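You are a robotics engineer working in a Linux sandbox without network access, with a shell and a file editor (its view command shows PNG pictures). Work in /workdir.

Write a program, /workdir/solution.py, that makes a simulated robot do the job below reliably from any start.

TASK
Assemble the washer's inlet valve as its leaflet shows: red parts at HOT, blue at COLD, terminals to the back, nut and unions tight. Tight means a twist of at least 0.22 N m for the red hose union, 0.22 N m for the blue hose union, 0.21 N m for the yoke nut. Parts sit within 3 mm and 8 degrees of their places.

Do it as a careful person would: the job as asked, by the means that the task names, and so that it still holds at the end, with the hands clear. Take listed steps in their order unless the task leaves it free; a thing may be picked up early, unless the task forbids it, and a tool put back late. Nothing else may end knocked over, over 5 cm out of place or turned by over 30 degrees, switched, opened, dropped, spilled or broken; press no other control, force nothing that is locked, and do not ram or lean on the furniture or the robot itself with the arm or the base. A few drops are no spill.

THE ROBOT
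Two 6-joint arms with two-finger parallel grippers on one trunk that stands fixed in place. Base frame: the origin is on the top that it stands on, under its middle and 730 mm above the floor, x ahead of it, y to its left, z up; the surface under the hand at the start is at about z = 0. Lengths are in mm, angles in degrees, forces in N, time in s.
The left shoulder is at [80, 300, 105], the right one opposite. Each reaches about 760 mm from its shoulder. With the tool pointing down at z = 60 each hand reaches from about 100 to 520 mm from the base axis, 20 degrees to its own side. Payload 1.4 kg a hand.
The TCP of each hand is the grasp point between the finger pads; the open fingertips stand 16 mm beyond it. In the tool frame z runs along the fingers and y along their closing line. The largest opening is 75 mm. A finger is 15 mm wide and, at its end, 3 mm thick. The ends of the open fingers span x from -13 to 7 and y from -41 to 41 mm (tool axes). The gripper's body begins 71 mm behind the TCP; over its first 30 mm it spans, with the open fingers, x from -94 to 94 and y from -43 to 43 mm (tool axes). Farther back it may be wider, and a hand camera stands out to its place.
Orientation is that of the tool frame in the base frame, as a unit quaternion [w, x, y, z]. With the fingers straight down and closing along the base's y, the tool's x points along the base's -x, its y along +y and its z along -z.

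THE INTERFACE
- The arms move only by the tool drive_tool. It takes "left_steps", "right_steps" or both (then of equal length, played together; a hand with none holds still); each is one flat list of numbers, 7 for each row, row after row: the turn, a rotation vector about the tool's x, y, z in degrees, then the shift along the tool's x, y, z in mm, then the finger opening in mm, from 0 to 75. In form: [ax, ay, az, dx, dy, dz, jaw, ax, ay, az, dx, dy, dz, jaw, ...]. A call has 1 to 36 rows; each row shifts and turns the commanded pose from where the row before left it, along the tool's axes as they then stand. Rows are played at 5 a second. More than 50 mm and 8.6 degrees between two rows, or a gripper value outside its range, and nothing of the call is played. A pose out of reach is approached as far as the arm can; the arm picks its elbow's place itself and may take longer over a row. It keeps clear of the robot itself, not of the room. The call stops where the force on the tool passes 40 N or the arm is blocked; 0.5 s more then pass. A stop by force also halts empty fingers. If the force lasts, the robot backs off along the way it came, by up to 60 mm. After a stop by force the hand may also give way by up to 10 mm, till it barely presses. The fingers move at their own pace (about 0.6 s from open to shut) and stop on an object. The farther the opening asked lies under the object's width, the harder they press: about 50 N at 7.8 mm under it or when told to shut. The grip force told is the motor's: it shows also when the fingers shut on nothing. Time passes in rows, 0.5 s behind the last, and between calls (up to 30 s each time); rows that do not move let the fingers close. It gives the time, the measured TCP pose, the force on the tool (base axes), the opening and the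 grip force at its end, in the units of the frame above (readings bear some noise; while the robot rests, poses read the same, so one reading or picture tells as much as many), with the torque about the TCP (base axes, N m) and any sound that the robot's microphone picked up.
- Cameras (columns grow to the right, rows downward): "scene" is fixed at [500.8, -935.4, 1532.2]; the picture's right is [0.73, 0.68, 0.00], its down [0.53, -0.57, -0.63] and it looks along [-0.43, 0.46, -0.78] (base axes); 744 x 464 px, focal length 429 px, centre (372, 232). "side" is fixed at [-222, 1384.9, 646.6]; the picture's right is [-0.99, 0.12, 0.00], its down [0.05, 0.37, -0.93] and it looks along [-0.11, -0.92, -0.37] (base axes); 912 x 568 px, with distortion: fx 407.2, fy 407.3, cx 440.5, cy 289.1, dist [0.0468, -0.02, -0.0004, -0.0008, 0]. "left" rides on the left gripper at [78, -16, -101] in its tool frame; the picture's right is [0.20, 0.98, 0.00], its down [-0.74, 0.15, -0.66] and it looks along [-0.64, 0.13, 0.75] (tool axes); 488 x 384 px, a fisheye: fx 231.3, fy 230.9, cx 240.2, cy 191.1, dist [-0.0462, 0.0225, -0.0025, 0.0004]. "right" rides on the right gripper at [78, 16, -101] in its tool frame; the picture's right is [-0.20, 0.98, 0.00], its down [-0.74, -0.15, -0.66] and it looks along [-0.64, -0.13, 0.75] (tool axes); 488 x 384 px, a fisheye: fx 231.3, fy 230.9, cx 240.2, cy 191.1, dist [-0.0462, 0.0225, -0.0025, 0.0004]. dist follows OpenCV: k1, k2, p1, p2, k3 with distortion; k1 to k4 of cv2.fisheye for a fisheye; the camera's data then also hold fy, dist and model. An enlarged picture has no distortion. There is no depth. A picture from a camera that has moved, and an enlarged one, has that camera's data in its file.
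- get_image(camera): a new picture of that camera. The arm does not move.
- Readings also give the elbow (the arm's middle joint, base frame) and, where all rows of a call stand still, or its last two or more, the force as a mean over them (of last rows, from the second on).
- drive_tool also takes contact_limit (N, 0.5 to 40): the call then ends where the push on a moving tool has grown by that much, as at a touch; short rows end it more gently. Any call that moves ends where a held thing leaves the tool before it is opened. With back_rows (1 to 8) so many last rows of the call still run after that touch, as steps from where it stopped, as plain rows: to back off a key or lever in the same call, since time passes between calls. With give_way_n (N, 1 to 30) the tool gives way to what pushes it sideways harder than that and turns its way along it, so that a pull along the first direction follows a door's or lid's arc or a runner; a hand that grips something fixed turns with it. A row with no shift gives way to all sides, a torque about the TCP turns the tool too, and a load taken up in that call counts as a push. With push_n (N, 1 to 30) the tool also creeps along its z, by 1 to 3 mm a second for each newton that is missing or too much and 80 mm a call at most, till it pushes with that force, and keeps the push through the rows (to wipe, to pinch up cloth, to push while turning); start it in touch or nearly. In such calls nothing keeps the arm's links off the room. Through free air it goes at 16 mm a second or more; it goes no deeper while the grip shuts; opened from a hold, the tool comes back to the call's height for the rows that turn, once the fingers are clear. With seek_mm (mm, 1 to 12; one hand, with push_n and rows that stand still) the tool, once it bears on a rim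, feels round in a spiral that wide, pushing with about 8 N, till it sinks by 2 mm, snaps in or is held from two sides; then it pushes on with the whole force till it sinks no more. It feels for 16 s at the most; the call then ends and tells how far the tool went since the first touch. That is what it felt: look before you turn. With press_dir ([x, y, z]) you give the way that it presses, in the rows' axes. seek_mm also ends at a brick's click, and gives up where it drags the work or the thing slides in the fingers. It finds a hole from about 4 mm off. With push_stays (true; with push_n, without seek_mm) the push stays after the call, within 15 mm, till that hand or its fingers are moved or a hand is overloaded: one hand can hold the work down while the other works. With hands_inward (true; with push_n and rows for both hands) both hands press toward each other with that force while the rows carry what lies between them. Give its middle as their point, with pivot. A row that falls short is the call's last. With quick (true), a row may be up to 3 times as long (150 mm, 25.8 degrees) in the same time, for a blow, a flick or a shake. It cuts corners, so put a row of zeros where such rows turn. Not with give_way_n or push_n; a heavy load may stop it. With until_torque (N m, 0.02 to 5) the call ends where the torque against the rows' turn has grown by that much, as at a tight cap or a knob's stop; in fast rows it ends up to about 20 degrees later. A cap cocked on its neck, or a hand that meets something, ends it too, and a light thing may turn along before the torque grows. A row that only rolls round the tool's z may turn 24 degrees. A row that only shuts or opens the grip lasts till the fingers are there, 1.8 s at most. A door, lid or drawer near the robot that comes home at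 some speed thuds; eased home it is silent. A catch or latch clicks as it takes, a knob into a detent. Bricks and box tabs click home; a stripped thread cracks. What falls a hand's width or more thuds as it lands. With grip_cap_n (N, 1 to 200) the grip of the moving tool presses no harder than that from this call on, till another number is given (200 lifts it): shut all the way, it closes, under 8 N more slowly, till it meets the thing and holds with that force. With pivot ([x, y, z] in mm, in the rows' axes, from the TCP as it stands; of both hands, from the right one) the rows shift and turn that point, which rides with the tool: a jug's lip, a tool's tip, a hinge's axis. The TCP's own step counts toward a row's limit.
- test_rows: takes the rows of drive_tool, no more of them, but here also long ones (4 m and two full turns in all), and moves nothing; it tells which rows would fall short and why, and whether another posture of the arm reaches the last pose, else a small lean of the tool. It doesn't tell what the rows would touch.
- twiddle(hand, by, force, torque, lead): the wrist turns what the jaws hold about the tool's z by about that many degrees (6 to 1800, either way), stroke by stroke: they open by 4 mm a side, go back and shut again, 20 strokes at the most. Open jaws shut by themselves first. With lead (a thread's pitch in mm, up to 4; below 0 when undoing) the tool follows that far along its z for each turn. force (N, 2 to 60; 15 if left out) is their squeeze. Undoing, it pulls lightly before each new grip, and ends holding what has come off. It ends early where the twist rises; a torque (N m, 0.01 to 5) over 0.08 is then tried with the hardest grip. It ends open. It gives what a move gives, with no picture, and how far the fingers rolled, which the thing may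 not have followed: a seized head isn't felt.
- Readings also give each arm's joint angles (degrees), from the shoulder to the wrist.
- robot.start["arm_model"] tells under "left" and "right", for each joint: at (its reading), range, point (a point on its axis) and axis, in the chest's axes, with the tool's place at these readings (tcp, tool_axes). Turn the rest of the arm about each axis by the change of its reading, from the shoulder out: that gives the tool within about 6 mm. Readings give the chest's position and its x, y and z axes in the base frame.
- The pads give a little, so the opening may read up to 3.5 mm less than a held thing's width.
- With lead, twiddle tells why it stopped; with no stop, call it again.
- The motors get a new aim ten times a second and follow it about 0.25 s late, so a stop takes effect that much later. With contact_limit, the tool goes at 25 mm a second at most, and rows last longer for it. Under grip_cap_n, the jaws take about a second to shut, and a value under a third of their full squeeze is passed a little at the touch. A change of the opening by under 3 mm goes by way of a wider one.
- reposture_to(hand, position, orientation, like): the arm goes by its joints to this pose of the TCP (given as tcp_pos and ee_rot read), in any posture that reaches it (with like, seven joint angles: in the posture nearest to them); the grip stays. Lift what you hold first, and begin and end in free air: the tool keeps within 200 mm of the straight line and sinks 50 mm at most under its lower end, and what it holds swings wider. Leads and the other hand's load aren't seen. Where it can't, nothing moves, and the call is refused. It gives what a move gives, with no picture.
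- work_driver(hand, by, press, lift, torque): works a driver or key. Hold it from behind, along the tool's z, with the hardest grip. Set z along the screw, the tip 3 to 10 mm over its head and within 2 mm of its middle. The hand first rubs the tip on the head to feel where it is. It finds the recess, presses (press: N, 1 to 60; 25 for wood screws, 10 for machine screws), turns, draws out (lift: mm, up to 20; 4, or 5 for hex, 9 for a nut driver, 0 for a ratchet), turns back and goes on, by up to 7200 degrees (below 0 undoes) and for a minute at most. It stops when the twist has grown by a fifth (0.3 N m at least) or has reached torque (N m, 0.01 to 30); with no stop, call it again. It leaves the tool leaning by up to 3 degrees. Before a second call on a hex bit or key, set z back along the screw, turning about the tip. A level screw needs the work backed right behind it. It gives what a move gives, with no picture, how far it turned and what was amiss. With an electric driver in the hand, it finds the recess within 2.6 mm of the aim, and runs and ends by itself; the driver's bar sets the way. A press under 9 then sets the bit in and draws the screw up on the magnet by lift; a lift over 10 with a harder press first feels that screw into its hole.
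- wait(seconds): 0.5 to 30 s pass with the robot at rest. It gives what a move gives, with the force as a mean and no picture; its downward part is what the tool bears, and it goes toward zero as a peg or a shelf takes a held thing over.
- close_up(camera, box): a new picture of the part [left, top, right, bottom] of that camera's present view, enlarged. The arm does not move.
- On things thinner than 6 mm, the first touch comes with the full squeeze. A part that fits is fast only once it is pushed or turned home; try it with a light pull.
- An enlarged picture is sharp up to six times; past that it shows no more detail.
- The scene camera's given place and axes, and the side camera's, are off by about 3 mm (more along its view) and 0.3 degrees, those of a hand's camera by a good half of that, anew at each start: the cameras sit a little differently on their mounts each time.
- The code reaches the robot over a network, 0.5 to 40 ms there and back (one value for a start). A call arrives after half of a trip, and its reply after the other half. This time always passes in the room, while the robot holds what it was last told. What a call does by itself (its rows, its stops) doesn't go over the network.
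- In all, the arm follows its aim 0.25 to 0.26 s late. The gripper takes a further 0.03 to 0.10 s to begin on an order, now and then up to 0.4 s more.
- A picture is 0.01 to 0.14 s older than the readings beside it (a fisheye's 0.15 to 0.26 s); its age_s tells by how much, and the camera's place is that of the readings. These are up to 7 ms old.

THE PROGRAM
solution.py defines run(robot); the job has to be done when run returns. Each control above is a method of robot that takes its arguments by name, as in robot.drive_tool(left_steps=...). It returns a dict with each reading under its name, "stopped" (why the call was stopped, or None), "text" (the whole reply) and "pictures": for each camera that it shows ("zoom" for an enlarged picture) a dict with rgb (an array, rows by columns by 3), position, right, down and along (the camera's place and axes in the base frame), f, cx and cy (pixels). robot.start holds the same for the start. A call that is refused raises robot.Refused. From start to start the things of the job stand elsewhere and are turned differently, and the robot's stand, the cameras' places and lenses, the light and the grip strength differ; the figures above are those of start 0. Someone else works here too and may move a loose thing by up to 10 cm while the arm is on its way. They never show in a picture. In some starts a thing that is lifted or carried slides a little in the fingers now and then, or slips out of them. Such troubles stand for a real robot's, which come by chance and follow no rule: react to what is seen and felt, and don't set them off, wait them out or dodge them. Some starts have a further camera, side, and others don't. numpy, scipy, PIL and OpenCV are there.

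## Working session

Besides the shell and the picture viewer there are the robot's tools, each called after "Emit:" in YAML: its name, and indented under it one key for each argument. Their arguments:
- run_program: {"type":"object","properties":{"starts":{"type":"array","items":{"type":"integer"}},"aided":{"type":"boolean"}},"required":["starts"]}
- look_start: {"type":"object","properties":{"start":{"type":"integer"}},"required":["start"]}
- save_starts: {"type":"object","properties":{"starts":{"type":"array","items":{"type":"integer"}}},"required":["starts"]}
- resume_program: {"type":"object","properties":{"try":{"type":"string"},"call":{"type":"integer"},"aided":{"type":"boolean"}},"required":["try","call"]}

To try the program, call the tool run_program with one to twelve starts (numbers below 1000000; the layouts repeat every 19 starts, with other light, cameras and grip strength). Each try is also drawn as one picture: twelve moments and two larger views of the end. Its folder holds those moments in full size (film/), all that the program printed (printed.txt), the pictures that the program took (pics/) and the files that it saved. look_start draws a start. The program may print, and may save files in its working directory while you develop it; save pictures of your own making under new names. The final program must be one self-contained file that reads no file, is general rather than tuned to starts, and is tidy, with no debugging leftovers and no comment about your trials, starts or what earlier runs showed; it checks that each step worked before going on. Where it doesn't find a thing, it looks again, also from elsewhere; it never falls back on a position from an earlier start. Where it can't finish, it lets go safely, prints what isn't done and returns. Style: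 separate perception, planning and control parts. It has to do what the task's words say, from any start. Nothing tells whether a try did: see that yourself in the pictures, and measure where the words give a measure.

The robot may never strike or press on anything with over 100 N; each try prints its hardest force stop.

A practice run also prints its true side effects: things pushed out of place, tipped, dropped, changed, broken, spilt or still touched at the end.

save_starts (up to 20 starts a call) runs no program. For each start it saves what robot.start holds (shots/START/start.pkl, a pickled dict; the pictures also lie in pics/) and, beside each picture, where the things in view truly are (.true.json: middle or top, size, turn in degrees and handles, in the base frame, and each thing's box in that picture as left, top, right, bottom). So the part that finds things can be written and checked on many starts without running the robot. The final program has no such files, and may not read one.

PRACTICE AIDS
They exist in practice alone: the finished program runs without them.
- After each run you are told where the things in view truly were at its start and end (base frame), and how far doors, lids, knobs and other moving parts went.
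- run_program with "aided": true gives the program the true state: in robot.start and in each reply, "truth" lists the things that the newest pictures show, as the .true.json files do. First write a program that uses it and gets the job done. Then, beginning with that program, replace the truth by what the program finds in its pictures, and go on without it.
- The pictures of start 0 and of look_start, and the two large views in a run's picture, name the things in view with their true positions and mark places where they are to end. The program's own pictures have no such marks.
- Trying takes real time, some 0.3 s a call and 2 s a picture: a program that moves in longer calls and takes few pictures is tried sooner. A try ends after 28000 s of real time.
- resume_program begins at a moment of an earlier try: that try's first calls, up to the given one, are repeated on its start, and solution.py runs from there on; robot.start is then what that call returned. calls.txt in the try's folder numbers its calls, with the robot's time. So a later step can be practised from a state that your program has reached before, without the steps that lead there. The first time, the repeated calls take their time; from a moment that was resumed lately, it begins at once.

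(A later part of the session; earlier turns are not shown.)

```bash
cd /workdir && cat src/k_* src/l_* src/m_*
```

```text
# =============================================================================
# Control: looking for things and at them
# =============================================================================

SURE, TRUSTED = 0.35, 0.45


class Scout:
    """Takes the cameras to where they are needed, and keeps the bench up to date with what they see."""

    def __init__(self, station):
        self.station, self.lost = station, set()

    @property
    def bench(self):
        return self.station.bench

    def get_bearings(self):
        """Finds the valve with each arm, and learns that arm's errors from views in many postures."""
        station, calibration = self.station, self.station.calibration
        for arm in station.arms:
            fit = self.seek_valve(arm)
            calibration.learn(arm.side, arm.q, fit)
            station.bench = Bench(calibration.valve)
            tools = lookouts(arm, calibration.valve[:3, 3], [200, 240, 290], [-70, -35, 0, 35, 70], [0, 12, 25], [-20, 0, 20])
            for tool in varied(arm, tools[usable(arm, tools, station.relief(arm), 18) & (tools[:, 2, 3] > 135)], 7):
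                station.go(arm, tool)
                view = arm.close_up(calibration.valve[:3, 3], 230)
                fit = best_fit(VALVE, calibration.valve, [view], doubt(8, 2.5), 0.7, (8, 4, 2, 1, 0.6))
                if fit.score > 0.5:
                    calibration.learn(arm.side, arm.q, fit)
            station.bench = Bench(calibration.valve)
            station.park(arm)

    def seek_valve(self, arm):
        middle = self.bench.valve[:3, 3] if self.bench else np.array([380.0, 0.0, VALVE_TOP])
        for x, y in ((0, 0), (0, 80), (0, -80), (-60, 40), (-60, -40), (0, 170), (0, -170), (-120, 100), (-120, -100)):
            point = middle + [x, y, 0]
            tools = lookouts(arm, point, [330, 290], [0], [12, 24])
            for tool in tools[usable(arm, tools, self.station.relief(arm))][:1]:
                self.station.go(arm, tool)
                fit = find_valve(arm.close_up(point, 360))
                if fit:
                    return fit
        raise Trouble('the valve is not to be found')

    def search(self, kinds, near=None):
        """Looks for missing parts of some kinds: first round a place, then on the board and ever farther off it."""
        points = search_points(self.bench, 180)
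        areas = [] if near is None else [points[norm((points - near)[:, :2]) < radius] for radius in (50, 140)]
        for area in [*areas, search_points(self.bench, 80), points]:
            self.survey(area, lambda: not set(kinds) & set(self.bench.missing(TRUSTED)))
            if not set(kinds) & set(self.bench.missing()):
                return

    def survey(self, points, enough):
        """Looks at all the points that can be seen, or till there is enough."""
        station, worth = self.station, np.ones(len(points))
        for arm in sorted(station.arms, key=lambda arm: -arm.side * points[:, 1].sum()):
            other = station.other(arm)
            own = norm(points - arm_base(arm.side)) < norm(points - arm_base(other.side)) + 30
            if worth @ own < 1 or enough():
                continue
            station.park(other)
            arm.jaw, arm.correction = 10.0, np.eye(4)
            for _ in range(10):
                tool, gain = plan_look(arm, points[own], worth[own], station.relief(arm), self.high_things(arm))
                if gain < 1.2 or enough():
                    break
                station.go(arm, tool)
                self.look_round(arm, points, worth, own)

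    def high_things(self, arm):
        return self.station.other(arm).body() + [(STAND, np.eye(4)), (self.bench.assembly(), self.bench.valve)]

    def look_round(self, arm, points, worth, own):
        """Examines enlarged views of the points that are in sight, and takes the worth off them."""
        blockers = self.high_things(arm) + [(links(arm.side, arm.q), np.eye(4))]
        camera = arm.tool @ arm.mount
        sighted = in_plain_view(camera[:3, 3], points) & arm.sees(arm.tool[None], points)[0]
        wanted = sighted & own & View.whole(arm.first_picture, camera, blockers).shows(points) & (worth > 0)
        tried = []
        while wanted.sum() > 1:
            near = norm(points[wanted, None] - points[wanted]) < 110
            middle = points[wanted][near[near.sum(1).argmax()]].mean(0)
            view = arm.close_up(middle, 260)
            self.examine(arm, view, middle, points, self.bench.missing(TRUSTED), tried)
            view = view.behind(blockers)
            seen = sighted & np.all([view.shows(points + [*shift, 0]) for shift in 12 * np.r_[np.eye(2), -np.eye(2)]], 0)
            worth[wanted & (norm(points - middle) < 110)] *= 0.3
            worth[seen] = 0
            wanted &= ~seen & (norm(points - middle) >= 110)

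    def examine(self, arm, view, middle, area, sought, tried):
        """Takes a closer look at each unknown thing that a view shows in an area, and enters the parts among them."""
        bench, arms = self.bench, self.station.other(arm).body() + [(links(arm.side, arm.q), np.eye(4))]
        for point in unexplained(view.behind(arms), middle, bench):
            far = view.eye + (point - view.eye) * view.eye[2] / (view.eye[2] - point[2])
            on_valve = not view.behind([(VALVE, bench.valve)]).shows(far[None])[0]
            kinds = [kind for kind in sought if not on_valve or kind in self.lost and kind in bench.missing()]
            known = [(thing.kind.shape, thing.pose) for thing in bench.things]
            if (not kinds or norm((area - point)[:, :2]).min() > 25 or any(norm(point - other) < 14 for other in tried)
                    or not view.behind(known).shows(far + 6 * np.r_[np.eye(3), -np.eye(3)]).all()
                    or not arm.sees(arm.tool[None], point[None]).all()):
                continue
            tried.append(point)
            found = recognise(arm.close_up(point, 100).behind(arms), point, kinds, bench, known)
            if found:
                bench.enter(found)

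    def confirm(self, arm, part):
        """Finds a part anew from over its place, and any unknown thing beside it."""
        bench, middle = self.bench, part.middle
        view = arm.close_up(middle, 100 + part.kind.shape.radius)
        others = [(thing.kind.shape, thing.pose) for thing in bench.things if thing is not part] + [(VALVE, bench.valve)]
        found = recognise(view, middle, [part.kind], bench, others, part, leeway=40)
        if found is None:
            raise Trouble('it is not where it was')
        part.pose, part.trust = part.kind.respun(found.pose, part.pose), max(part.trust, found.trust)
        self.examine(arm, view, middle, middle + 40 * np.r_[np.eye(3), -np.eye(3)], KINDS, [])

    def find_again(self, part, step):
        """Finds a part after a mishap: over its seat if it was near that, else wherever it has got to."""
        bench, station, place = self.bench, self.station, part.middle
        if norm((place - bench.seat(step)[:3, 3])[:2]) < 25:
            arm = min(station.arms, key=lambda arm: norm(arm.tool[:3, 3] - place))
            self.look_at_seat(arm, step)
            last = part.pose
            for guess in (bench.seat(step) @ spin(heading((inverse(bench.valve) @ last)[:3, 0])), last):
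                part.pose = guess
                if self.measure_at_valve(arm, part, doubt((2, 2, 4), 6), 0.45):
                    return
        bench.forget([thing for thing in bench.things if thing is part or not thing.step and norm(thing.middle - place) < 50])
        self.lost.add(part.kind)
        self.search([part.kind], place)

    def look_at_seat(self, arm, step):
        station, point = self.station, self.bench.seat(step)[:3, 3]
        station.post(station.other(arm))
        arm.jaw = WIDE_OPEN
        tools = lookouts(arm, point, [220, 250], [-70, -35, 0, 35, 70], [0, 12, 25])
        tools = tools[usable(arm, tools, station.relief(arm)) & arm.sees(tools, point[None])[:, 0]]
        if len(tools):
            station.go(arm, varied(arm, tools, 1)[0])

    def measure(self, arm, part, covariance):
        """Sets a part's pose right by a close view. Tells whether it was there."""
        view = arm.close_up(part.middle, part.kind.shape.radius * 2.4 + 25).behind(self.bench.shapes(without=part))
        return self.adopt(part, best_fit(part.kind.shape, part.pose, [view], covariance, 0.8), SURE)

    @staticmethod
    def adopt(part, fit, least):
        if fit.score < least:
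            return False
        part.pose = fit.pose
        return True

    def anchored_view(self, arm, part, width):
        """A close view of a part at the valve, after setting the arm right by what it sees of the valve."""
        station, bench = self.station, self.bench
        view = arm.close_up(part.middle, max(width, part.kind.shape.radius * 2.4)).behind(station.other(arm).body())
        around = view.behind([(part.kind.shape, part.pose)])
        fit = Fit(bench.assembly(part), bench.valve, [around], doubt(1.5, 0.3), (3, 1.5, 0.8, 0.5))
        if fit.score < 0.5:
            wider = best_fit(bench.assembly(part), bench.valve, [around], doubt((6, 6, 1.5), (0.3, 0.3, 3)), 1, (3, 1.5, 0.8, 0.5))
            fit = wider if wider.score > max(fit.score + 0.05, SURE) else fit
        off = difference(fit.pose, bench.valve)
        if station.watcher is arm and (norm(off[:2]) > 1.5 or abs(off[5]) > 0.8):
            bench.move_valve(nudged(bench.valve, off * [1, 1, 0, 0, 0, 1]))
        correction = bench.valve @ inverse(fit.pose)
        arm.correction, view.camera = correction @ arm.correction, correction @ view.camera
        return view

    def views_at_valve(self, worker, part):
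        """A close view of a part at the valve from each hand."""
        station, watcher = self.station, self.station.other(worker)
        station.post(watcher)
        views = [self.anchored_view(watcher, part, 150), self.anchored_view(worker, part, 110)][::-1]
        station.watcher = watcher
        load = [] if worker.load in (None, part) else [(worker.load.kind.shape, worker.tool @ worker.load_pose)]
        for view in views:
            view.blockers = worker.body() + watcher.body() + load
        return views

    def measure_at_valve(self, worker, part, covariance, least=SURE):
        """Sets a part's pose right by a view from each hand. Tells whether it was there."""
        views = [view.behind([(self.bench.assembly(part), self.bench.valve)]) for view in self.views_at_valve(worker, part)]
        if worker.load is part:
            part.pose = worker.tool @ worker.load_pose
        found = self.adopt(part, best_fit(part.kind.shape, part.pose, views, covariance, 0.7), least)
        if worker.load is part:
            worker.load_pose = inverse(worker.tool) @ part.pose
        return found
# =============================================================================
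# Control: picking, fitting and screwing
# =============================================================================

TIGHTNESS = 2.0


class Hands:
    """The moves that touch parts. Each raises Trouble unless it is seen or felt to have worked."""

    def __init__(self, station, scout):
        self.station, self.scout = station, scout

    @property
    def bench(self):
        return self.station.bench

    def pick(self, part, transfer, lift):
        """Takes up a part that the hand hovers over."""
        arm, hold, grip = transfer[:3]
        if norm(difference(backed_off(part.pose @ grip, 7), arm.tool)[3:]) > 10:
            self.station.go(arm, hover(arm, part.pose @ grip))
            self.scout.confirm(arm, part)
        arm.jaw = roomy_opening(arm, part.pose @ grip, hold.width, Relief(self.bench.shapes(without=part)))
        arm.line(backed_off(part.pose @ grip, 30))
        for _ in range(3):
            arm.line(backed_off(part.pose @ grip, 7), stride=12, rest=3)
            expected = part.middle
            if not self.scout.measure(arm, part, doubt((2.5, 2.5, 1.5), (0.5, 0.5, 3) if tilt(part.pose) < 3 else 2.5)):
                raise Trouble('it is not where it was')
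            if norm(part.middle - expected) < 3:
                break
        arm.line(part.pose @ grip, contact_limit=12)
        arm.settle(part.pose @ grip, 0.8, contact_limit=12)
        arm.squeeze(hold.squeeze)
        if not hold.width - 5 < arm.opening < hold.width + 3.5:
            raise Trouble('the grip failed')
        slid = difference(inverse(arm.tool) @ part.pose, inverse(grip)) * [1, 0, 1, 0, 1, 0]
        arm.take(part, nudged(inverse(grip), slid))
        arm.rise(lift)
        self.check_load(arm)

    @staticmethod
    def play_in_hand(arm):
        """How a part may have shifted between the finger pads."""
        return doubt((1.5, 0.3, 1.5), (1, 5, 1), arm.tool)

    def check_load(self, arm):
        if not self.scout.measure(arm, arm.load, self.play_in_hand(arm)):
            raise Trouble('it is not in the hand as it should be')
        arm.load_pose = inverse(arm.tool) @ arm.load.pose

    def set_down(self, arm, tool):
        """Puts the part in the hand on the board, with the tool at about this pose."""
        self.station.go(arm, raised(tool, 8))
        arm.line(raised(tool, -6), stride=3, contact_limit=7)
        arm.press(3)
        if tilt(arm.load.pose) < arm.load.kind.tipping:
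            arm.load.pose = upright(arm.load.pose)
        arm.let_go(arm.opening + 12)
        arm.rise(40)

    def free(self, arm):
        """Empties a hand without harm, and takes it up."""
        if arm.load:
            arm.rise(45)
            tool = plan_set_down(arm, self.bench, self.station.relief(arm))
            if tool is None:
                raise Trouble('there is no place to put it down')
            self.station.park(self.station.other(arm))
            self.set_down(arm, tool)
        elif arm.tool[2, 3] < 140:
            arm.let_go(max(arm.jaw, arm.opening + 10))
            arm.rise(40)

    def bring(self, step, transfer):
        self.station.go(transfer.arm, raised(transfer.goal @ inverse(transfer.arm.load_pose), step.entry + 10))

    def aim(self, arm, step, height):
        """The tool pose that has the part in the hand on its way in at some height, turned no more than it has to be."""
        place, period = self.bench.way_in(step, height), step.kind.period
        spun = heading((inverse(place) @ upright(arm.load.pose))[:3, 0])
        return place @ spin(spun if period < 90 else spun - wrap(spun, period)) @ inverse(arm.load_pose)

    def insert(self, step, transfer):
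        """Brings the part in the hand down onto its seat, or onto its thread."""
        arm, part, home = transfer.arm, transfer.arm.load, step.drop + step.thread + 1.5
        for attempt in range(7):
            if not self.scout.measure_at_valve(arm, part, self.play_in_hand(arm) + doubt(1, 1)):
                raise Trouble('it is not in the hand as it should be')
            height = min(self.bench.height_over_seat(part, step), step.entry)
            if height < home:
                return
            for gap in (6, 4, 2.2, 0.8):
                goal = self.aim(arm, step, height + gap)
                arm.line(goal)
                if gap < 6 and norm(difference(arm.tool, goal)[:2]) < 0.4:
                    break
            goal = self.aim(arm, step, step.drop or step.thread - 3)
            arm.line(goal, stride=4, contact_limit=min(15, 2 * transfer.hold.squeeze))
            if not step.drop:
                arm.press(7)
                if attempt and self.bench.height_over_seat(part, step) > home + 2:
                    arm.press(8, seek_mm=2.5)
        raise Trouble('it does not go in')

    def withdraw(self, step, transfer):
        arm, top = transfer.arm, self.bench.seat(step)[2, 3] + step.kind.height
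        arm.let_go(transfer.hold.width + JAW_PLAY + 3)
        arm.rise(max(top - apply(arm.tool, fingers(arm.jaw).vertices)[:, 2].min(), 0) + 15)

    def screw(self, part, step, transfer):
        """Turns a part down its thread, stroke by stroke, until it is tight."""
        arm, stroke, bench = transfer.arm, transfer.stroke, self.bench
        start = spin(heading((inverse(bench.seat(step)) @ transfer.goal)[:3, 0]))
        height = bench.height_over_seat(part, step)
        for number in range(int((step.thread + 5) / step.pitch * 360 / stroke)):
            if arm.load is None:
                part.pose = raised(bench.seat(step) @ start, height)
                if number % 3 == 1 and self.scout.measure_at_valve(arm, part, doubt((0.5, 0.5, 1.5), (1, 1, 6))):
                    height = bench.height_over_seat(part, step)
                arm.settle(raised(bench.seat(step) @ start, height) @ transfer.grip, 1.0, contact_limit=12)
                arm.squeeze(transfer.hold.squeeze)
                arm.take(part, inverse(transfer.grip))
            if self.turn_down(arm, step, stroke, height < 1 + step.pitch * stroke / 360):
                return
            height -= step.pitch * stroke / 360
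            arm.let_go(transfer.hold.width + STROKE_PLAY)
            back = difference(bench.seat(step) @ start @ transfer.grip, arm.tool)[5] % 360
            arm.swivel(bench.seat(step), back if back < 270 else back - 360, lift=6, until_torque=0.3)
        raise Trouble('it does not get tight')

    def turn_down(self, arm, step, stroke, gently):
        """One clockwise stroke. Tells whether it made the part tight."""
        seat, start = self.bench.seat(step), arm.tool

        def left():
            return stroke - (20 - difference(arm.tool, start)[5]) % 360 + 20

        for _ in range(8):
            if left() > 4:
                arm.swivel(seat, -left(), sweep=4 if gently else 8, rest=0, until_torque=0.2, **arm.pushing(4))
            for _ in range(12 if left() > 4 else 0):
                arm.swivel(seat, -2.5, rest=2, **arm.pushing(8))
                if arm.twist_about(seat) > step.twist * TIGHTNESS:
                    return True
                if arm.twist_about(seat) < 0.13 or left() < 4:
                    break
        return False
# =============================================================================
# The job
# =============================================================================

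class Job:
    """Works through the leaflet's steps in their order, and gets over mishaps."""

    MOST_MISHAPS = 7

    def __init__(self, robot):
        self.station = Station(robot)
        self.scout = Scout(self.station)
        self.hands = Hands(self.station, self.scout)
        self.part, self.mishaps = None, Counter()

    @property
    def bench(self):
        return self.station.bench

    def do(self):
        self.scout.get_bearings()
        self.scout.survey(search_points(self.bench, 80), lambda: not self.bench.missing(TRUSTED))
        muddled = False
        while step := self.bench.next_step():
            try:
                if muddled:
                    self.recover(step)
                muddled = False
                self.install(step)
            except Trouble as trouble:
                print(f'{step.name}: {trouble}')
                self.mishaps[step], muddled = self.mishaps[step] + 1, True
                if self.mishaps[step] > self.MOST_MISHAPS:
                    return

    def install(self, step):
        bench, hands = self.bench, self.hands
        part = self.part = self.choose(step)
        if step.thread or not bench.is_seated(part, step):
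            if bench.is_seated(part, step, step.thread):
                transfer = self.return_to_thread(part, step)
            else:
                transfer = self.fetch(part, step)
                hands.bring(step, transfer)
                self.check_base(step, transfer.arm)
                hands.insert(step, transfer)
            if step.thread:
                hands.screw(part, step, transfer)
            hands.withdraw(step, transfer)
            part.pose = bench.seat(step) @ spin(heading((inverse(bench.valve) @ part.pose)[:3, 0]))
            if not (self.scout.measure_at_valve(transfer.arm, part, doubt(1.5, 3)) and bench.is_seated(part, step)):
                raise Trouble('it does not sit in its place')
        part.step, self.part = step, None

    def check_base(self, step, arm):
        """Makes sure that the part which this step's part goes onto is still in its place."""
        base = step.onto and self.bench.fitted(step.onto)
        if base and not (self.scout.measure_at_valve(arm, base, doubt(1, 2)) and self.bench.is_seated(base, step.onto)):
            base.step, self.part = None, base
            raise Trouble(f'the {base.kind.name} under it is out of place')

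    def choose(self, step):
        """The loose part to use for a step: one that is at the seat already, else the one most to the seat's side."""
        if not self.bench.candidates(step.kind):
            self.scout.search([step.kind])
        if not self.bench.candidates(step.kind):
            raise Trouble('the part is not to be found')
        seat = self.bench.seat(step)[:3, 3]
        return min(self.bench.candidates(step.kind),
                   key=lambda part: (norm((part.middle - seat)[:2]) > 25, -part.middle[1] * step.seat[1, 3]))

    def plan(self, part, step, favourite=None):
        relief = Relief(self.bench.shapes(without=part))
        transfer = plan_transfer(self.station.arms, self.bench, part, step, relief, self.mishaps[step], favourite)
        if transfer is None:
            raise Trouble('there is no way to take it')
        return transfer

    def hover_over(self, part, transfer):
        """Gets the other arm out of the way, and takes the planned one over a part."""
        arm, other = transfer.arm, self.station.other(transfer.arm)
        if transfer.final and (part.middle - self.bench.valve[:3, 3])[1] * other.side < 60:
            self.station.post(other)
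        else:
            self.station.park(other)
        arm.jaw, arm.correction = WIDE_OPEN, np.eye(4)
        self.station.go(arm, hover(arm, part.pose @ transfer.grip))

    def fetch(self, part, step):
        """Gets a part into a hand in a grip that can seat it, by way of the board if need be."""
        for _ in range(6):
            first = self.plan(part, step)
            self.hover_over(part, first)
            seen = part.pose
            self.scout.confirm(first.arm, part)
            transfer = self.plan(part, step, first.arm)
            if (transfer.arm, transfer.final) != (first.arm, first.final) or np.abs(difference(part.pose, seen)).max() > 12:
                continue
            at_valve = norm((part.middle - self.bench.seat(step)[:3, 3])[:2]) < 25
            self.hands.pick(part, transfer, step.entry + 10 if at_valve else 25)
            if transfer.final:
                return transfer
            self.station.park(self.station.other(transfer.arm))
            self.hands.set_down(transfer.arm, transfer.goal @ inverse(transfer.arm.load_pose))
        raise Trouble('it cannot be brought into the right grip')

    def return_to_thread(self, part, step):
        part.pose = upright(part.pose)
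        transfer = self.plan(part, step)
        part.pose = raised(transfer.goal, difference(part.pose, transfer.goal)[2])
        self.hover_over(part, transfer)
        self.scout.views_at_valve(transfer.arm, part)
        transfer.arm.jaw = transfer.hold.width + STROKE_PLAY
        transfer.arm.settle(backed_off(part.pose @ transfer.grip, 25), 2)
        return transfer

    def recover(self, step):
        """Frees the hands, and finds out where the part in work is now."""
        for arm in self.station.arms:
            if arm.load and self.bench.is_seated(arm.load, step, step.thread):
                arm.let_go(arm.opening + JAW_PLAY)
            self.hands.free(arm)
        if self.part in self.bench.things:
            self.scout.find_again(self.part, step)

    def finish(self):
        """Leaves the hands empty and clear, and tells what is not done."""
        for arm in self.station.arms:
            try:
                self.hands.free(arm)
                self.station.park(arm)
            except Trouble as trouble:
                print(f'{arm.name} arm: {trouble}')
        undone = [step.name for step in STEPS if not (self.bench and self.bench.fitted(step))]
        print('Not done: ' + ', '.join(undone) if undone else 'The valve is assembled.')


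def run(robot):
    job = Job(robot)
    try:
        job.do()
    except (Trouble, robot.Refused) as trouble:
        print(f'Stopped: {trouble}')
    job.finish()
```

```bash
cd /workdir && cat dev/tail_log.py dev/x6.py dev/lib.py dev/show.py dev/sim.py dev/ed.py dev/w10.py dev/w11.py
```

```text
# ---- development only ----
import pickle, time, traceback
np.set_printoptions(precision=2, suppress=True, linewidth=170)
LOG, NCALL, CALLS, STACK, T0 = [], [0], [], ['-'], time.time()
say, OUT = print, open('out.txt', 'w')
def print(*a): say(*a, file=OUT, flush=True)
class Spy:
    def __init__(s, robot):
        s.robot, s.start, s.Refused, s.base, s.t = robot, robot.start, robot.Refused, 0, 0
        s.truth = robot.start.get('truth', []); SPY.append(s)
    def __getattr__(s, name):
        def call(**kw):
            NCALL[0] += 1
            s.last = r = getattr(s.robot, name)(**kw)
            if 't' in r: s.t = r['t']
            if 'pictures' in r and r['pictures']: s.truth = r.get('truth', [])
            if r.get('stopped'): print('      [%d] stopped:' % (s.base + NCALL[0]), 'touch' if 'as much as was asked' in r['stopped'] else r['stopped'][:110])
            lines = [l for l in r.get('text', '').split('\n') if not l.startswith(('left_', 'right_', 't:', 'chest')) and 'joints allow' not in l and 'stops so far' not in l and l != r.get('stopped')]
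            if lines and name not in ('get_image', 'close_up'): print('      [%d]' % (s.base + NCALL[0]), name, ' | '.join(lines)[:300])
            return r
        return call
SPY, STATION = [], []
def info(arm): return f"F {arm.read('contact_force')} M {arm.read('ft_torque')} w {arm.opening} ff {arm.read('finger_force')}"
def wrap_method(cls, name, after=None, before=None, tag=False):
    method = getattr(cls, name)
    def wrapped(self, *a, **k):
        if tag: STACK.append(name)
        try:
            state = before(self, *a, **k) if before else None
            r = method(self, *a, **k)
            if after: after(self, r, state, *a, **k)
            return r
        finally:
            if tag: STACK.pop()
    setattr(cls, name, wrapped)
def _picture(arm, v, _, *a):
    data = dict(list(arm.robot.last['pictures'].values())[0])
    data['rgb'] = cv2.imencode('.png', np.ascontiguousarray(data['rgb']), [cv2.IMWRITE_PNG_COMPRESSION, 1])[1]
    b = STATION[0].bench; o = STATION[0].other(arm)
    LOG.append(dict(tag=STACK[-1], data=data, side=arm.side, q=arm.q, opening=arm.opening, mount=arm.mount, tool=arm.tool, call=NCALL[0], t=arm.robot.t,
                    other=(o.q, o.tool, o.opening), valve=b and b.valve, board=b and b.board, truth=arm.robot.last.get('truth'), args=a, fits=[],
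                    things=b and [(t.kind.name, t.pose, t.step and STEPS.index(t.step)) for t in b.things]))
    v.index = len(LOG) - 1
wrap_method(Arm, 'close_up', _picture)
wrap_method(Station, '__init__', lambda s, *a: STATION.append(s))
def _line(arm, r, _, goal, *a, **k):
    if STACK[-1] in ('insert', 'set_down', 'screw') or k.get('contact_limit'): print('     line', STACK[-1], difference(arm.tool, goal), info(arm))
wrap_method(Arm, 'line', _line)
wrap_method(Arm, 'squeeze', lambda arm, *a: print('     shut', info(arm)))
wrap_method(Arm, 'swivel', lambda arm, r, T, axis, deg, **k: print('     swivel', round(deg, 1), '->', round(difference(arm.tool, T)[5], 1), 'twist', round(arm.twist_about(axis), 2), info(arm), arm.load and difference(arm.load.pose, axis)[:3]), lambda arm, *a, **k: arm.tool)
_best_fit = best_fit
def best_fit(shape, guess, views, *a):
    f = _best_fit(shape, guess, views, *a)
    name = ([k.name for k in KINDS if k.shape is shape] + ['valve'])[0]
    idx = [getattr(v, 'index', -1) for v in views]
    print('    fit', STACK[-1], name, idx, round(f.score, 2), difference(f.pose, guess))
    for v in views:
        if hasattr(v, 'index'): LOG[v.index]['fits'].append((name, f.pose, v.camera, f.score, idx))
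    return f
_recognise = recognise
def recognise(view, point, kinds, bench, known, hints=None, leeway=10):
    t = time.time(); f = _recognise(view, point, kinds, bench, known, hints, leeway); r = f and (f.kind, f.pose); e = LOG[view.index]; e['found'] = r and (r[0].name, r[1]); e['kinds'] = [k.name for k in kinds]; e['hints'] = hints and hints.pose
    if r: e['fits'].append((r[0].name, r[1], view.camera, f.trust, [view.index]))
    print('    recognise', view.index, point.round(), r and (r[0].name, r[1][:3, 3].round(1), round(tilt(r[1])), round(float(e['fits'][-1][3]), 2)), f'{time.time() - t:.1f}s')
    return f
def _anch(self, arm, part, width, f=Scout.anchored_view):
    c, V = arm.correction, self.bench.valve; v = f(self, arm, part, width)
    print('    anchor', arm.name, v.index, difference(arm.correction @ inverse(c) @ V, V), 'VALVE MOVED %s' % difference(self.bench.valve, V) if V is not self.bench.valve else '')
    return v
Scout.anchored_view = _anch
for _n in ('get_bearings', 'survey', 'examine', 'confirm', 'find_again'): wrap_method(Scout, _n, tag=True)
for _n in ('install', 'check_base', 'recover'): wrap_method(Job, _n, tag=True)
for _n in ('pick', 'check_load', 'set_down', 'insert', 'withdraw', 'screw'): wrap_method(Hands, _n, tag=True)
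def clock(): return f'call {NCALL[0]} t {SPY[0].t} real {time.time() - T0:.0f} cpu {time.process_time():.0f} pics {len(LOG)}'
def dump(**more):
    pickle.dump(dict(log=LOG, **more), open('log.pkl', 'wb'))
def true_state(*names):
    V = STATION[0].bench.valve
    print('    TRUE', [(t['name'], t['centre'], t['yaw'], t['tilt'], t['foot_top_z']) for t in SPY[0].truth if t['name'] in names and norm(np.array(t['centre']) - V[:3, 3]) < 100])
def _head(job, step): print('==', step.name, clock()); dump()
def _foot(job, r, _, step): print('   seated at', difference(job.bench.fitted(step).pose, job.bench.seat(step))); true_state(step.kind.name, 'valve body')
wrap_method(Job, 'install', _foot, _head)
wrap_method(Job, 'plan', lambda job, tr, _, part, *a: print('   plan', tr.arm.name, 'final' if tr.final else 'staging', 'at', part.pose[:3, 3].round(), 'tilt', round(tilt(part.pose)), 'lean', round(180 - tilt(tr.grip)), 'stroke', tr.stroke, tr.arm.readings_for(part.pose @ tr.grip).round(), tr.arm.readings_for(tr.goal @ tr.grip).round()))
wrap_method(Arm, 'press', lambda arm, r, T, f, **k: print('     press', k or '', difference(arm.tool, T)[:3], info(arm)), lambda arm, f, **k: arm.tool)
wrap_method(Scout, 'survey', lambda s, *a: print('   survey done; missing', [k.name for k in s.bench.missing().elements()], len(s.bench.things), clock()))
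def _probe(hands, r, _, part, step, tr):
    arm = tr.arm; STACK.append('probe')
    for k in range(TODO.get('probe', 0)):
        arm.swivel(hands.bench.seat(step), -2.5, rest=2, **arm.pushing(8))
        if arm.twist_about(hands.bench.seat(step)) > 1.3: break
    STACK.pop()
wrap_method(Hands, 'screw', _probe)
_run = run
def run(robot):
    if 'steps' in TODO: Bench.next_step = lambda self: next((STEPS[i] for i in TODO['steps'] if not self.fitted(STEPS[i])), None)
    try: _run(Spy(robot))
    except Exception: print(traceback.format_exc())
    print('end', clock()); dump()
import sys,pickle,os,time,glob,json
for f in sorted(glob.glob('/workdir/src/*.py')): exec(compile(open(f).read(),f,'exec'))
from mont import *
np.set_printoptions(precision=2,suppress=True,linewidth=170)
def load_start(s): return pickle.load(open(f'/workdir/shots/{s%19}/start.pkl','rb'))
class FakeRobot:
    def __init__(s,n): s.start=load_start(n)
def overlay(view,items,scale=1,col=(0,255,0)):
    im=cv2.resize(view.rgb,None,fx=scale,fy=scale,interpolation=cv2.INTER_CUBIC)
    for shape,T in items:
        for u in view.outline(shape,T,3/scale/view.scale(T[:3,3]))[1]:
            x,y=np.round((u+.5)*scale-.5).astype(int); im[y,x]=col
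    return im
def truth(s):
    out={}
    for f in glob.glob(f'/workdir/shots/{s%19}/pics/*.true.json'):
        for t in json.load(open(f))['things']: out[(t['name'],tuple(t['centre']))]=t
    return list(out.values())
def load_log(name):
    D=pickle.load(open(glob.glob(f'/workdir/runs/{name}*/log.pkl')[0],'rb'))
    return D
def view_of(e,tool=None):
    d=dict(e['data']);d['rgb']=cv2.imdecode(d['rgb'],1)
    tool=e['tool'] if tool is None else tool
    return View.enlarged(d,tool@e['mount'],[(fingers(e['opening'],0.5),tool),(PALM,tool)])
def recalibrate(D):
    class F: pass
    cal=Calibration();S=D['sightings'];cal.sightings=list(S[:-1]);cal.valve=D['valve']
    side,q,seen,w=S[-1];f=F();f.pose=cal.tool(side,q)@seen;f.information=w.T@w*4
    cal.learn(side,q,f);return cal
def ortho(views,V,z,xs,ys,res=1.0):
    X,Y=np.meshgrid(np.arange(*xs,res),np.arange(*ys,res),indexing='ij')
    P=apply(V,np.stack([X.ravel(),Y.ravel(),0*X.ravel()],1));P[:,2]=z
    best=np.zeros(len(P));out=np.zeros((len(P),3),np.uint8)
    for v in views:
        ok=v.shows(P);d=v.eye-P;q=ok*v.lens.f[0]/norm(d)*unit(d)[:,2]**4
        uv=np.float32(v.project(P)).reshape(*X.shape,2);im=cv2.remap(v.rgb,uv[...,0],uv[...,1],cv2.INTER_LINEAR).reshape(-1,3)
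        m=q>best;out[m]=im[m];best[m]=q[m]
    im=out.reshape(*X.shape,3)[::-1,::-1].copy()
    for x in range(int(np.ceil(xs[0]/50))*50,xs[1],50):
        r=int((xs[1]-x)/res)-1;im[r,::6]=(0,255,0);cv2.putText(im,str(x),(2,r),0,.45,(255,255,0),1)
    for y in range(int(np.ceil(ys[0]/50))*50,ys[1],50):
        c=int((ys[1]-y)/res)-1;im[::6,c]=(0,255,0);cv2.putText(im,str(y),(c,12),0,.45,(255,255,0),1)
    return im
from lib import *
# show.py run/i,j:k run/... [-c cols] [-s size] [-n]
A=sys.argv[1:];opt=lambda f,d:int(A[A.index(f)+1]) if f in A else d
SH={k.name:k.shape for k in KINDS};SH['valve']=VALVE
ims=[];lab=[]
for arg in [a for a in A if 'start' in a]:
    run,_,ids=arg.partition('/');L=pickle.load(open(f'/workdir/runs/{run}/log.pkl','rb'))['log']
    if not ids:
        print(' '.join(f"{i}:{e['tag']}"+('/'+e['fits'][-1][0].split()[-1][:5] if e.get('fits') else '') for i,e in enumerate(L)));continue
    for a in ids.split(','):
        for i in (range(*map(int,a.split(':'))) if ':' in a else [int(a)]):
            e=L[i];v=view_of(e)
            im=overlay(v,[(SH[n],v.camera@inverse(cam)@T) for n,T,cam,*_ in e['fits'][-2:] if '-n' not in A])*v.valid[...,None]
            h,w=im.shape[:2];m=min(h,w,560);im=im[(h-m)//2:(h+m)//2,(w-m)//2:(w+m)//2]
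            ims.append(im);lab.append(f"{run[-2:]}/{i} {e['tag']} "+' '.join(f'{f[3]:.2f}' for f in e['fits'][-2:]))
if ims: mont(ims,opt('-c',4),size=opt('-s',400),labels=lab)
# kinematic stand-in for the robot: catches plain errors in planning code
from lib import *
class Kin:
    Refused=RuntimeError
    def __init__(s,n):
        s.start=load_start(n);s.r={k:v for k,v in s.start.items() if k!='pictures'};s.r['stopped']=None;s.n=0;s.t=0
    def drive_tool(s,**k):
        for h in SIDES:
            if h+'_steps' in k:
                T=pose(np.array(s.r[h+'_tcp_pos']),Rotation.from_quat(np.roll(s.r[h+'_ee_rot'],-1)).as_matrix())
                for row in np.reshape(k[h+'_steps'],(-1,7)):
                    assert norm(row[:3])<=8.6 and norm(row[3:6])<=50,row
                    T=T@pose(row[3:6],rotation(row[:3]));s.t+=.2
                s.r=dict(s.r);s.r[h+'_tcp_pos']=T[:3,3];s.r[h+'_ee_rot']=np.roll(Rotation.from_matrix(T[:3,:3]).as_quat(),1);s.r[h+'_gripper_width']=row[6]
        s.t+=.5;return s.r
    def close_up(s,camera,box):
        s.n+=1;L=Lens.of(s.start['pictures'][camera]);b=np.array(box,float);m=(b[:2]+b[2:])/2
        P=L.rays(np.array([[b[0],m[1]],[b[2],m[1]],[m[0],b[1]],[m[0],b[3]]]));xy=P[:,:2]/P[:,2:];f=488/np.ptp(xy,axis=0).max();c=244-f*(xy.max(0)+xy.min(0))/2
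        return dict(pictures=dict(zoom=dict(rgb=np.zeros((488,488,3),np.uint8),f=f,cx=c[0],cy=c[1])))
if __name__=='__main__':
  for x,y in((422,120),(372,-80),(422,20)):
    r=Kin(5);st=Station(r);st.bench=Bench(pose([x-3,y,47]));sc=Scout(st)
    for a in st.arms: st.park(a)
    log=[]
    def lr(self,arm,points,worth,own,f=Scout.look_round):
        n=r.n;f(self,arm,points,worth,own);print(arm.name,arm.q.round(),arm.tool[:3,3].round(),r.n-n,(worth>0).sum());log.append((points,worth))
    sc.look_round=lambda *a:lr(sc,*a)
    t=time.time();P=search_points(st.bench,80);sc.survey(P);print(len(P),r.n,r.t,time.time()-t);P,w=log[-1];print(P[w>0,:2].round().astype(int).tolist())
def edit(p,*pairs):
    p='/workdir/'+p;s=open(p).read()
    for a,b in pairs:
        assert s.count(a)>=1,(p,a)
        s=s.replace(a,b)
    open(p,'w').write(s)
def cut(p,a,b,new):
    p='/workdir/'+p;s=open(p).read();i=s.index(a);j=s.index(b,i+1) if b else len(s)
    open(p,'w').write(s[:i]+new+s[j:])
from lib import *
D=sum([pickle.load(open(f'/workdir/runs/028_start{s}/tests.pkl','rb')) for s in (4,12)],[])
q=np.array([d[0] for d in D]);hit=np.array(["would meet" in d[1] for d in D])
T=forward(1,q)
B=inverse(pose(arm_base(1),turn('z',q[:,0])))@T
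parts={'fing':fingers(40),'palm':PALM,'cam':CAMERAS[1]}
F={};names=[]
for n,s in parts.items():
    c=np.vstack([s.vertices,s.cloud(10)]);P=apply(B,c);W=apply(T,c)
    r=norm(P[...,:2]);F[n+'_col']=np.hypot(r,np.maximum(P[...,2]-130,0)).min(1)
    d=np.maximum(np.abs(W-[60,300,0])-[36,100,4],0);F[n+'_plate']=norm(d).min(1)
    F[n+'_z']=W[...,2].min(1)
    J=apply(inverse(pose(arm_base(1),turn('z',q[:,0]))),joint_points(1,q));a,b=J[:,0,None],J[:,1,None]
    t=np.clip(np.sum((P-a)*(b-a),-1)/264**2,0,1);F[n+'_upper']=norm(P-a-t[...,None]*(b-a)).min(1)
    a,b=J[:,1,None],J[:,2,None]
    t=np.clip(np.sum((P-a)*(b-a),-1)/252**2,0,1);F[n+'_fore']=norm(P-a-t[...,None]*(b-a)).min(1)
for i in range(6): F[f'q{i}']=q[:,i];F[f'-q{i}']=-q[:,i]
left=np.ones(len(q),bool)
for it in range(9):
    best=None
    for k,f in F.items():
        o=np.argsort(f[left]);h=hit[left][o];gain=np.cumsum(np.where(h,1,-3));i=gain.argmax()
        if best is None or gain[i]>best[0]: best=(gain[i],k,f[left][o][i],h[:i+1].sum(),(~h[:i+1]).sum())
    left&=F[best[1]]>best[2];print(best[1],round(best[2],1),'hits',best[3],'free',best[4],'hits left',hit[left].sum(),'of',left.sum())
for qq in q[left&hit][:12]: print(qq.round())
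pickle.dump((F,hit,q),open('/tmp/F.pkl','wb'))
from lib import *
import re
D=sum([pickle.load(open(f'/workdir/runs/028_start{s}/tests.pkl','rb')) for s in (4,12)],[])
F,hit,q=pickle.load(open('/tmp/F.pkl','rb'))
ok=np.array(['short: row 2' not in d[1] for d in D]);T=forward(1,q)
B=inverse(pose(arm_base(1),turn('z',q[:,0])))@T
rng=np.random.default_rng(0)
def sphere_fit(left):
    best=None
    for frame,X in (('link1',B),('world',inverse(pose(arm_base(1)))@T)):
      for rep in range(12):
        p=np.r_[rng.uniform([-120,-80,-200],[120,80,0]),rng.uniform([-50,-50,0],[50,50,200])];sc=-1e9
        for it in range(500):
            p2=p+rng.normal(0,1,6)*30*(1-it/520)**2
            f=norm(apply(X[left],p2[None,:3])[:,0]-p2[3:]);o=np.argsort(f);h=hit[left][o];g=np.cumsum(np.where(h,1,-4));i=g.argmax()
            if g[i]>=sc: p,sc,res=p2,g[i],(f[o][i],h[:i+1].sum(),(~h[:i+1]).sum(),X)
        if best is None or sc>best[0]: best=(sc,frame,p,res)
    return best
left=ok.copy();print(hit[left].sum(),left.sum())
for k in range(7):
    sc,frame,p,(r,a,b,X)=sphere_fit(left);left&=norm(apply(X,p[None,:3])[:,0]-p[3:])>r
    print(frame,p.round(),round(r),a,b,'left',hit[left].sum(),flush=True)
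```

```bash
cd /workdir && ls runs/027_start3 runs/027_start3/film; grep -n "" runs/027_start3/out.txt | grep -n "guide at COLD" | head; awk '/== plunger guide at/{c++} c>=1' runs/027_start3/out.txt | head -120 | cut -c1-220
```

```text
runs/027_start3:
calls.txt
film
film.png
log.pkl
out.txt
pics
printed.txt
solution.py

runs/027_start3/film:
00_0s.png
01_28s.png
02_74s.png
03_107s.png
04_136s.png
05_173s.png
06_242s.png
07_303s.png
08_374s.png
09_466s.png
10_642s.png
11_734s.png
486:486:Not done: diaphragm at HOT, plunger at HOT, plunger guide at HOT, plunger guide at COLD, coil at HOT, coil at COLD, yoke, yoke nut, strainer at HOT, strainer at COLD, washer at HOT, washer at COLD, hose union at HOT, hose union at COLD
== plunger guide at HOT call 219 t 289.9 real 476 cpu 111 pics 116
   plan right staging at [195.  27.  16.] tilt 98 lean 75 stroke 0.0 [79. 33. 85. 72. 25. 82.] [ 65.   9. 125.  45.  35. -88.]
    recognise 116 [172.  29.  13.] ('plunger guide', array([196.7,  26.2,  17.7]), 98, 0.61) 0.2s
    recognise 117 [184.  59.  22.] None 6.2s
    recognise 118 [183.  10.  22.] None 5.7s
   plan right staging at [197.  26.  18.] tilt 98 lean 70 stroke 0.0 [81. 32. 87. 72. 30. 84.] [ 65.   9. 125.  45.  36. -87.]
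    fit pick plunger guide [119] 0.7 [-1.88 -0.27 -0.73 -2.03  0.41 -0.16]
     line pick [ 1.46  2.03  2.78  0.95 -0.19  0.18] F [0.6 0.6 6.1] M [0.1  0.07 0.04] w 51.0 ff 0.2
     line pick [ 2.22  1.94  2.24 -0.12 -1.15  0.59] F [-0.8 -1.7 11.6] M [0.3  0.04 0.01] w 50.8 ff 0.1
     line pick [ 1.41  1.52  1.62  0.35 -1.03  0.08] F [-1.6  4.7 14. ] M [ 0.26 -0.04  0.1 ] w 51.0 ff 0.1
     line pick [ 1.55  1.35  1.19  0.37 -0.02 -0.36] F [-2.6  0.5 16.3] M [ 0.42 -0.04  0.07] w 50.8 ff 0.0
     line pick [ 0.95  0.34  0.52  0.21 -0.14 -0.25] F [-1.4  3.  19.9] M [0.44 0.   0.03] w 50.8 ff 0.1
     shut F [-1.1  5.7 16.1] M [ 0.14 -0.03  0.02] w 22.0 ff 25.9
    fit check_load plunger guide [120] 0.71 [ 1.74  0.03  0.41 -0.16  0.77  0.02]
plunger guide at HOT: there is no clear way
      [238] stopped: touch
     line set_down [-0.48  0.56  9.23  0.3  -0.11 -0.02] F [-2.4 -3.8 -1.2] M [ 0.02 -0.02 -0.02] w 21.8 ff 25.9
     press  [ 0.2   0.17 -1.4 ] F [-3.7 -3.9  0.3] M [-0.1  -0.07  0.02] w 21.8 ff 25.7
    recognise 122 [295. 144.  22.] ('plunger guide', array([276.2, 154.9,  12.4]), 0, 0.74) 0.1s
    recognise 123 [275.  98.  22.] None 0.9s
   survey done; missing [] 16 call 246 t 337.8 real 532 cpu 127 pics 124
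== plunger guide at HOT call 246 t 337.8 real 532 cpu 127 pics 124
   plan right final at [276. 155.  12.] tilt 0 lean 20 stroke 0.0 [66. 45. 58. 54.  1. -0.] [36. 35. 67. 59. 12. 33.]
    recognise 124 [276. 155.  35.] ('plunger guide', array([277.7, 154.4,  12.8]), 0, 0.7) 0.2s
    recognise 125 [276.  93.  22.] ('hose washer', array([287.8, 110.6,  21.1]), 0, 0.79) 2.9s
    recognise 126 [332. 153.  22.] None 4.1s
   plan right final at [278. 154.  13.] tilt 0 lean 20 stroke 0.0 [66. 45. 59. 53.  0. -1.] [36. 35. 67. 59. 12. 33.]
    fit pick plunger guide [127] 0.73 [ 0.29 -0.6   0.92  0.24 -0.1   1.47]
     line pick [ 0.66  0.16 -0.02  0.39 -0.15 -0.12] F [0.7 3.1 0.2] M [-0.05 -0.04 -0.03] w 51.0 ff 0.2
     shut F [-1.5 -3.  -0.2] M [0.02 0.01 0.  ] w 21.8 ff 26.5
    fit check_load plunger guide [128] 0.69 [ 0.75  1.45  2.48  0.1   0.1  -0.53]
    fit check_base valve [129] 0.21 [-28.15 -11.08  -1.81   0.24  -0.09  -0.76]
    anchor left 129 [-0.28  0.36 -0.92  0.33  0.38  0.52] 
    fit check_base valve [130] 0.11 [24.44  8.16 -0.12  0.35 -1.14  0.46]
    anchor right 130 [-1.95  0.45 -0.42 -0.24 -0.1   0.28] 
    fit check_base plunger [130, 129] 0.11 [-0.64  0.79 -1.48 -2.06 -1.45  0.01]
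plunger guide at HOT: the plunger under it is out of place
      [266] stopped: touch
     line set_down [-0.42 -0.92  6.02  0.11  0.01 -0.33] F [-3.  -1.8 -0.2] M [0.01 0.01 0.  ] w 21.8 ff 26.4
     press  [-0.2  -0.11 -0.2 ] F [1.6 2.6 5.7] M [-0.1   0.11  0.03] w 21.8 ff 26.4
    fit find_again valve [131] 0.18 [-25.65  -8.29  -0.19   0.2   -0.3    3.34]
    anchor left 131 [-0.81  2.17 -0.04  0.33  0.02  0.08] 
    fit find_again valve [132] 0.11 [15.09 10.73  3.54  0.73 -0.58  0.98]
    anchor right 132 [-1.79  1.43 -0.47 -0.32  0.3  -0.21] 
    fit find_again plunger [132, 131] 0.14 [ -5.46   0.65  -9.83  -8.58 -13.29  -0.68]
    fit find_again valve [133] 0.18 [-27.88  -8.69  -0.84  -0.43   0.06   1.22]
    anchor left 133 [-0.01 -0.01  0.88  0.49 -0.38 -0.  ] VALVE MOVED [ 1.9  -2.9   0.    0.    0.    0.15]
    fit find_again valve [134] 0.11 [12.68 15.05  1.86  0.39 -0.25  1.  ]
    anchor right 134 [-1.85 -0.21  2.97 -0.41 -0.2   0.48] 
    fit find_again plunger [134, 133] 0.13 [ -5.88   1.65  -9.36  -5.28 -12.94   0.55]
    recognise 136 [448.   7.  22.] ('plunger', array([442.2, -19.2,  54.6]), 87, 0.33) 0.5s
   survey done; missing [] 16 call 281 t 396.1 real 596 cpu 144 pics 138
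== plunger at HOT call 281 t 396.1 real 596 cpu 144 pics 138
   plan left final at [442. -19.  55.] tilt 87 lean 45 stroke 0.0 [-31.  23.  99.  22.  26.  39.] [ -23.   49.   65.   58.   48. -100.]
    recognise 138 [439.  -6.  55.] None 0.6s
plunger at HOT: it is not where it was
    recognise 140 [467.  25.  22.] None 0.6s
    recognise 141 [456.   9.  22.] None 0.6s
    recognise 142 [428. -33.  56.] ('plunger', array([417. , -34.3,  47.8]), 0, 0.58) 0.3s
    recognise 143 [448.  38.  22.] None 1.0s
   survey done; missing [] 16 call 293 t 412.3 real 612 cpu 148 pics 144
== plunger at HOT call 293 t 412.3 real 612 cpu 148 pics 144
   plan right final at [417. -34.  48.] tilt 0 lean 20 stroke 0.0 [39. 29. 78. 50.  3.  6.] [36. 35. 68. 58. 12. 33.]
    recognise 144 [417. -34.  62.] ('plunger', array([415.1, -34.6,  45.8]), 0, 0.58) 0.6s
   plan right final at [415. -35.  46.] tilt 0 lean 15 stroke 0.0 [38. 34. 70. 59.  6. 21.] [ 34.  39.  61.  62.  -2. -12.]
    recognise 145 [415. -35.  60.] ('plunger', array([410.9, -34.9,  47.8]), 0, 0.64) 0.2s
    fit pick plunger [146] 0.69 [ 2.97 -2.02  1.49  0.02  0.26 -0.81]
    fit pick plunger [147] 0.7 [ 0.15  0.4  -0.22  0.18 -0.01 -0.43]
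     line pick [ 0.11  0.99 -0.7  -0.08 -0.04  0.21] F [1.2 1.3 1.8] M [-0.04  0.    0.01] w 37.7 ff 0.1
     line pick [-0.26 -0.69 -1.67 -0.05  0.08 -0.13] F [4.8 3.  1.5] M [0.02 0.02 0.07] w 37.7 ff 0.0
     line pick [ 0.78  0.4   0.18  0.08 -0.14 -0.11] F [-0.6 -0.1 -1. ] M [-0.03  0.03  0.01] w 37.7 ff 0.2
     line pick [ 0.5   0.81  0.37  0.08 -0.14 -0.11] F [2.2 1.8 0.4] M [ 0.   -0.02  0.03] w 37.7 ff 0.0
     line pick [-1.46 -0.94 -0.93  0.05  0.33 -0.24] F [3.  2.3 0.3] M [ 0.    0.   -0.02] w 37.7 ff 0.2
     shut F [-0.7  0.5  0.2] M [ 0.02 -0.03  0.02] w 8.6 ff 36.3
    fit check_load plunger [148] 0.61 [-0.02  0.13  0.37  0.37 -0.82  0.01]
    fit check_base valve [149] 0.1 [31.56  7.4  -1.28 -0.01  0.64 -0.49]
    anchor left 149 [-1.18 -1.92 -0.71  0.06 -0.14 -0.34] 
    fit check_base valve [150] 0.22 [-24.27   8.55   1.48  -0.37  -0.12  12.35]
    anchor right 150 [ 0.2  -0.14 -3.4  -0.03 -0.01 -0.16] 
    fit check_base diaphragm [150, 149] 0.08 [ 2.52 -0.11 -0.62  0.04  2.57  0.02]
plunger at HOT: the diaphragm under it is out of place
      [318] stopped: touch
     line set_down [-0.45 -1.25  3.66 -0.27  0.24  0.07] F [-2.3 -2.   0.3] M [ 0.01 -0.03 -0.05] w 8.7 ff 37.3
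     press  [-0.11 -0.11 -0.06] F [1.3 0.9 5.3] M [-0.03  0.08 -0.01] w 8.7 ff 37.2
    fit find_again valve [151] 0.2 [-31.03  -8.91  -0.62   0.26  -0.43  -0.96]
    anchor left 151 [ 0.25  0.45 -0.33  0.43 -0.06 -0.44] 
    fit find_again valve [152] 0.12 [20.68 -2.78 -1.69 -0.15  0.42 -0.62]
    anchor right 152 [-1.99 -0.1  -0.37 -0.26  0.05  0.09] 
    fit find_again diaphragm [152, 151] 0.09 [-5.6   1.01 -3.96 -5.16 -1.78  0.87]
    fit find_again valve [153] 0.22 [-29.39  -7.25  -0.12  -0.24  -0.6    0.61]
    anchor left 153 [-0.43 -0.48  0.56  0.1   0.1  -0.48] 
    fit find_again valve [154] 0.14 [13.79  1.21  1.63  0.88 -0.06  1.41]
    anchor right 154 [-0.46  0.2   0.57 -0.49  0.16 -0.07] 
    fit find_again diaphragm [154, 153] 0.08 [ -8.99   4.36  -3.25  -6.55 -10.26   2.25]
    recognise 156 [414. -32.  56.] ('diaphragm', array([413.9, -35.7,  45.6]), 0, 0.55) 0.2s
   survey done; missing [] 16 call 331 t 465.9 real 663 cpu 159 pics 157
== diaphragm at HOT call 331 t 465.9 real 663 cpu 159 pics 157
   plan right final at [414. -36.  46.] tilt 0 lean 15 stroke 0.0 [38. 34. 71. 58.  3. 10.] [ 34.  41.  61.  64.  -9. -41.]
    recognise 157 [414. -36.  53.] ('diaphragm', array([411.7, -36.7,  43.7]), 0, 0.64) 0.2s
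   plan right final at [412. -37.  44.] tilt 0 lean 15 stroke 0.0 [38. 34. 72. 57.  3. 10.] [ 34.  41.  61.  64.  -9. -41.]
    fit pick diaphragm [158] 0.47 [-3.28 -9.4  -1.84 -0.81 -0.32 -0.1 ]
      [338] stopped: stopped in row 4 (right hand): the force on the tool passed its limit at 45 N (the readings are from after the
    fit pick diaphragm [159] 0.06 [ 1.85  0.86  1.34 -0.25 -0.05 -0.03]
diaphragm at HOT: it is not where it was
    recognise 161 [416. -33.  56.] ('diaphragm', array([413.7, -37. ,  45. ]), 0, 0.55) 0.2s
   survey done; missing [] 16 call 345 t 483.1 real 681 cpu 161 pics 162
== diaphragm at HOT call 345 t 483.1 real 681 cpu 161 pics 162
   plan right final at [414. -37.  45.] tilt 0 lean 15 stroke 0.0 [38. 34. 71. 58.  6. 19.] [ 34.  41.  61.  64.  -9. -41.]
    recognise 162 [414. -37.  53.] ('diaphragm', array([413.6, -40. ,  43.1]), 0, 0.59) 0.2s
   plan right final at [414. -40.  43.] tilt 0 lean 15 stroke 0.0 [38. 34. 72. 58.  5. 19.] [ 34.  41.  61.  64.  -9. -41.]
    fit pick diaphragm [163] 0.55 [-5.25 -6.68 -1.92 -0.87 -0.68 -0.36]
      [352] stopped: stopped in row 4 (right hand): the force on the tool passed its limit at 43 N (the readings are from after the
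    fit pick diaphragm [164] 0.9 [-3.93  6.41 -0.87 -0.06 -0.02 -1.24]
    fit pick diaphragm [165] 0.61 [ 8.41 -4.01  1.4  -0.33  0.64  0.31]
      [356] stopped: touch
     line pick [-5.23 23.43  8.33  5.83 -0.17 -0.42] F [-3.3 -1.7 -0.5] M [ 0.07 -0.01  0.  ] w 44.1 ff 1.1
      [357] stopped: touch
     line pick [-3.23 23.61  8.76  6.1   0.11  0.06] F [1.1 1.  1.3] M [ 0.07 -0.04 -0.02] w 43.9 ff 0.0
      [358] stopped: touch
     line pick [-3.16 23.12  8.41  6.41  0.49  0.09] F [0.2 0.6 1.4] M [-0.02  0.    0.02] w 44.2 ff 1.5
```

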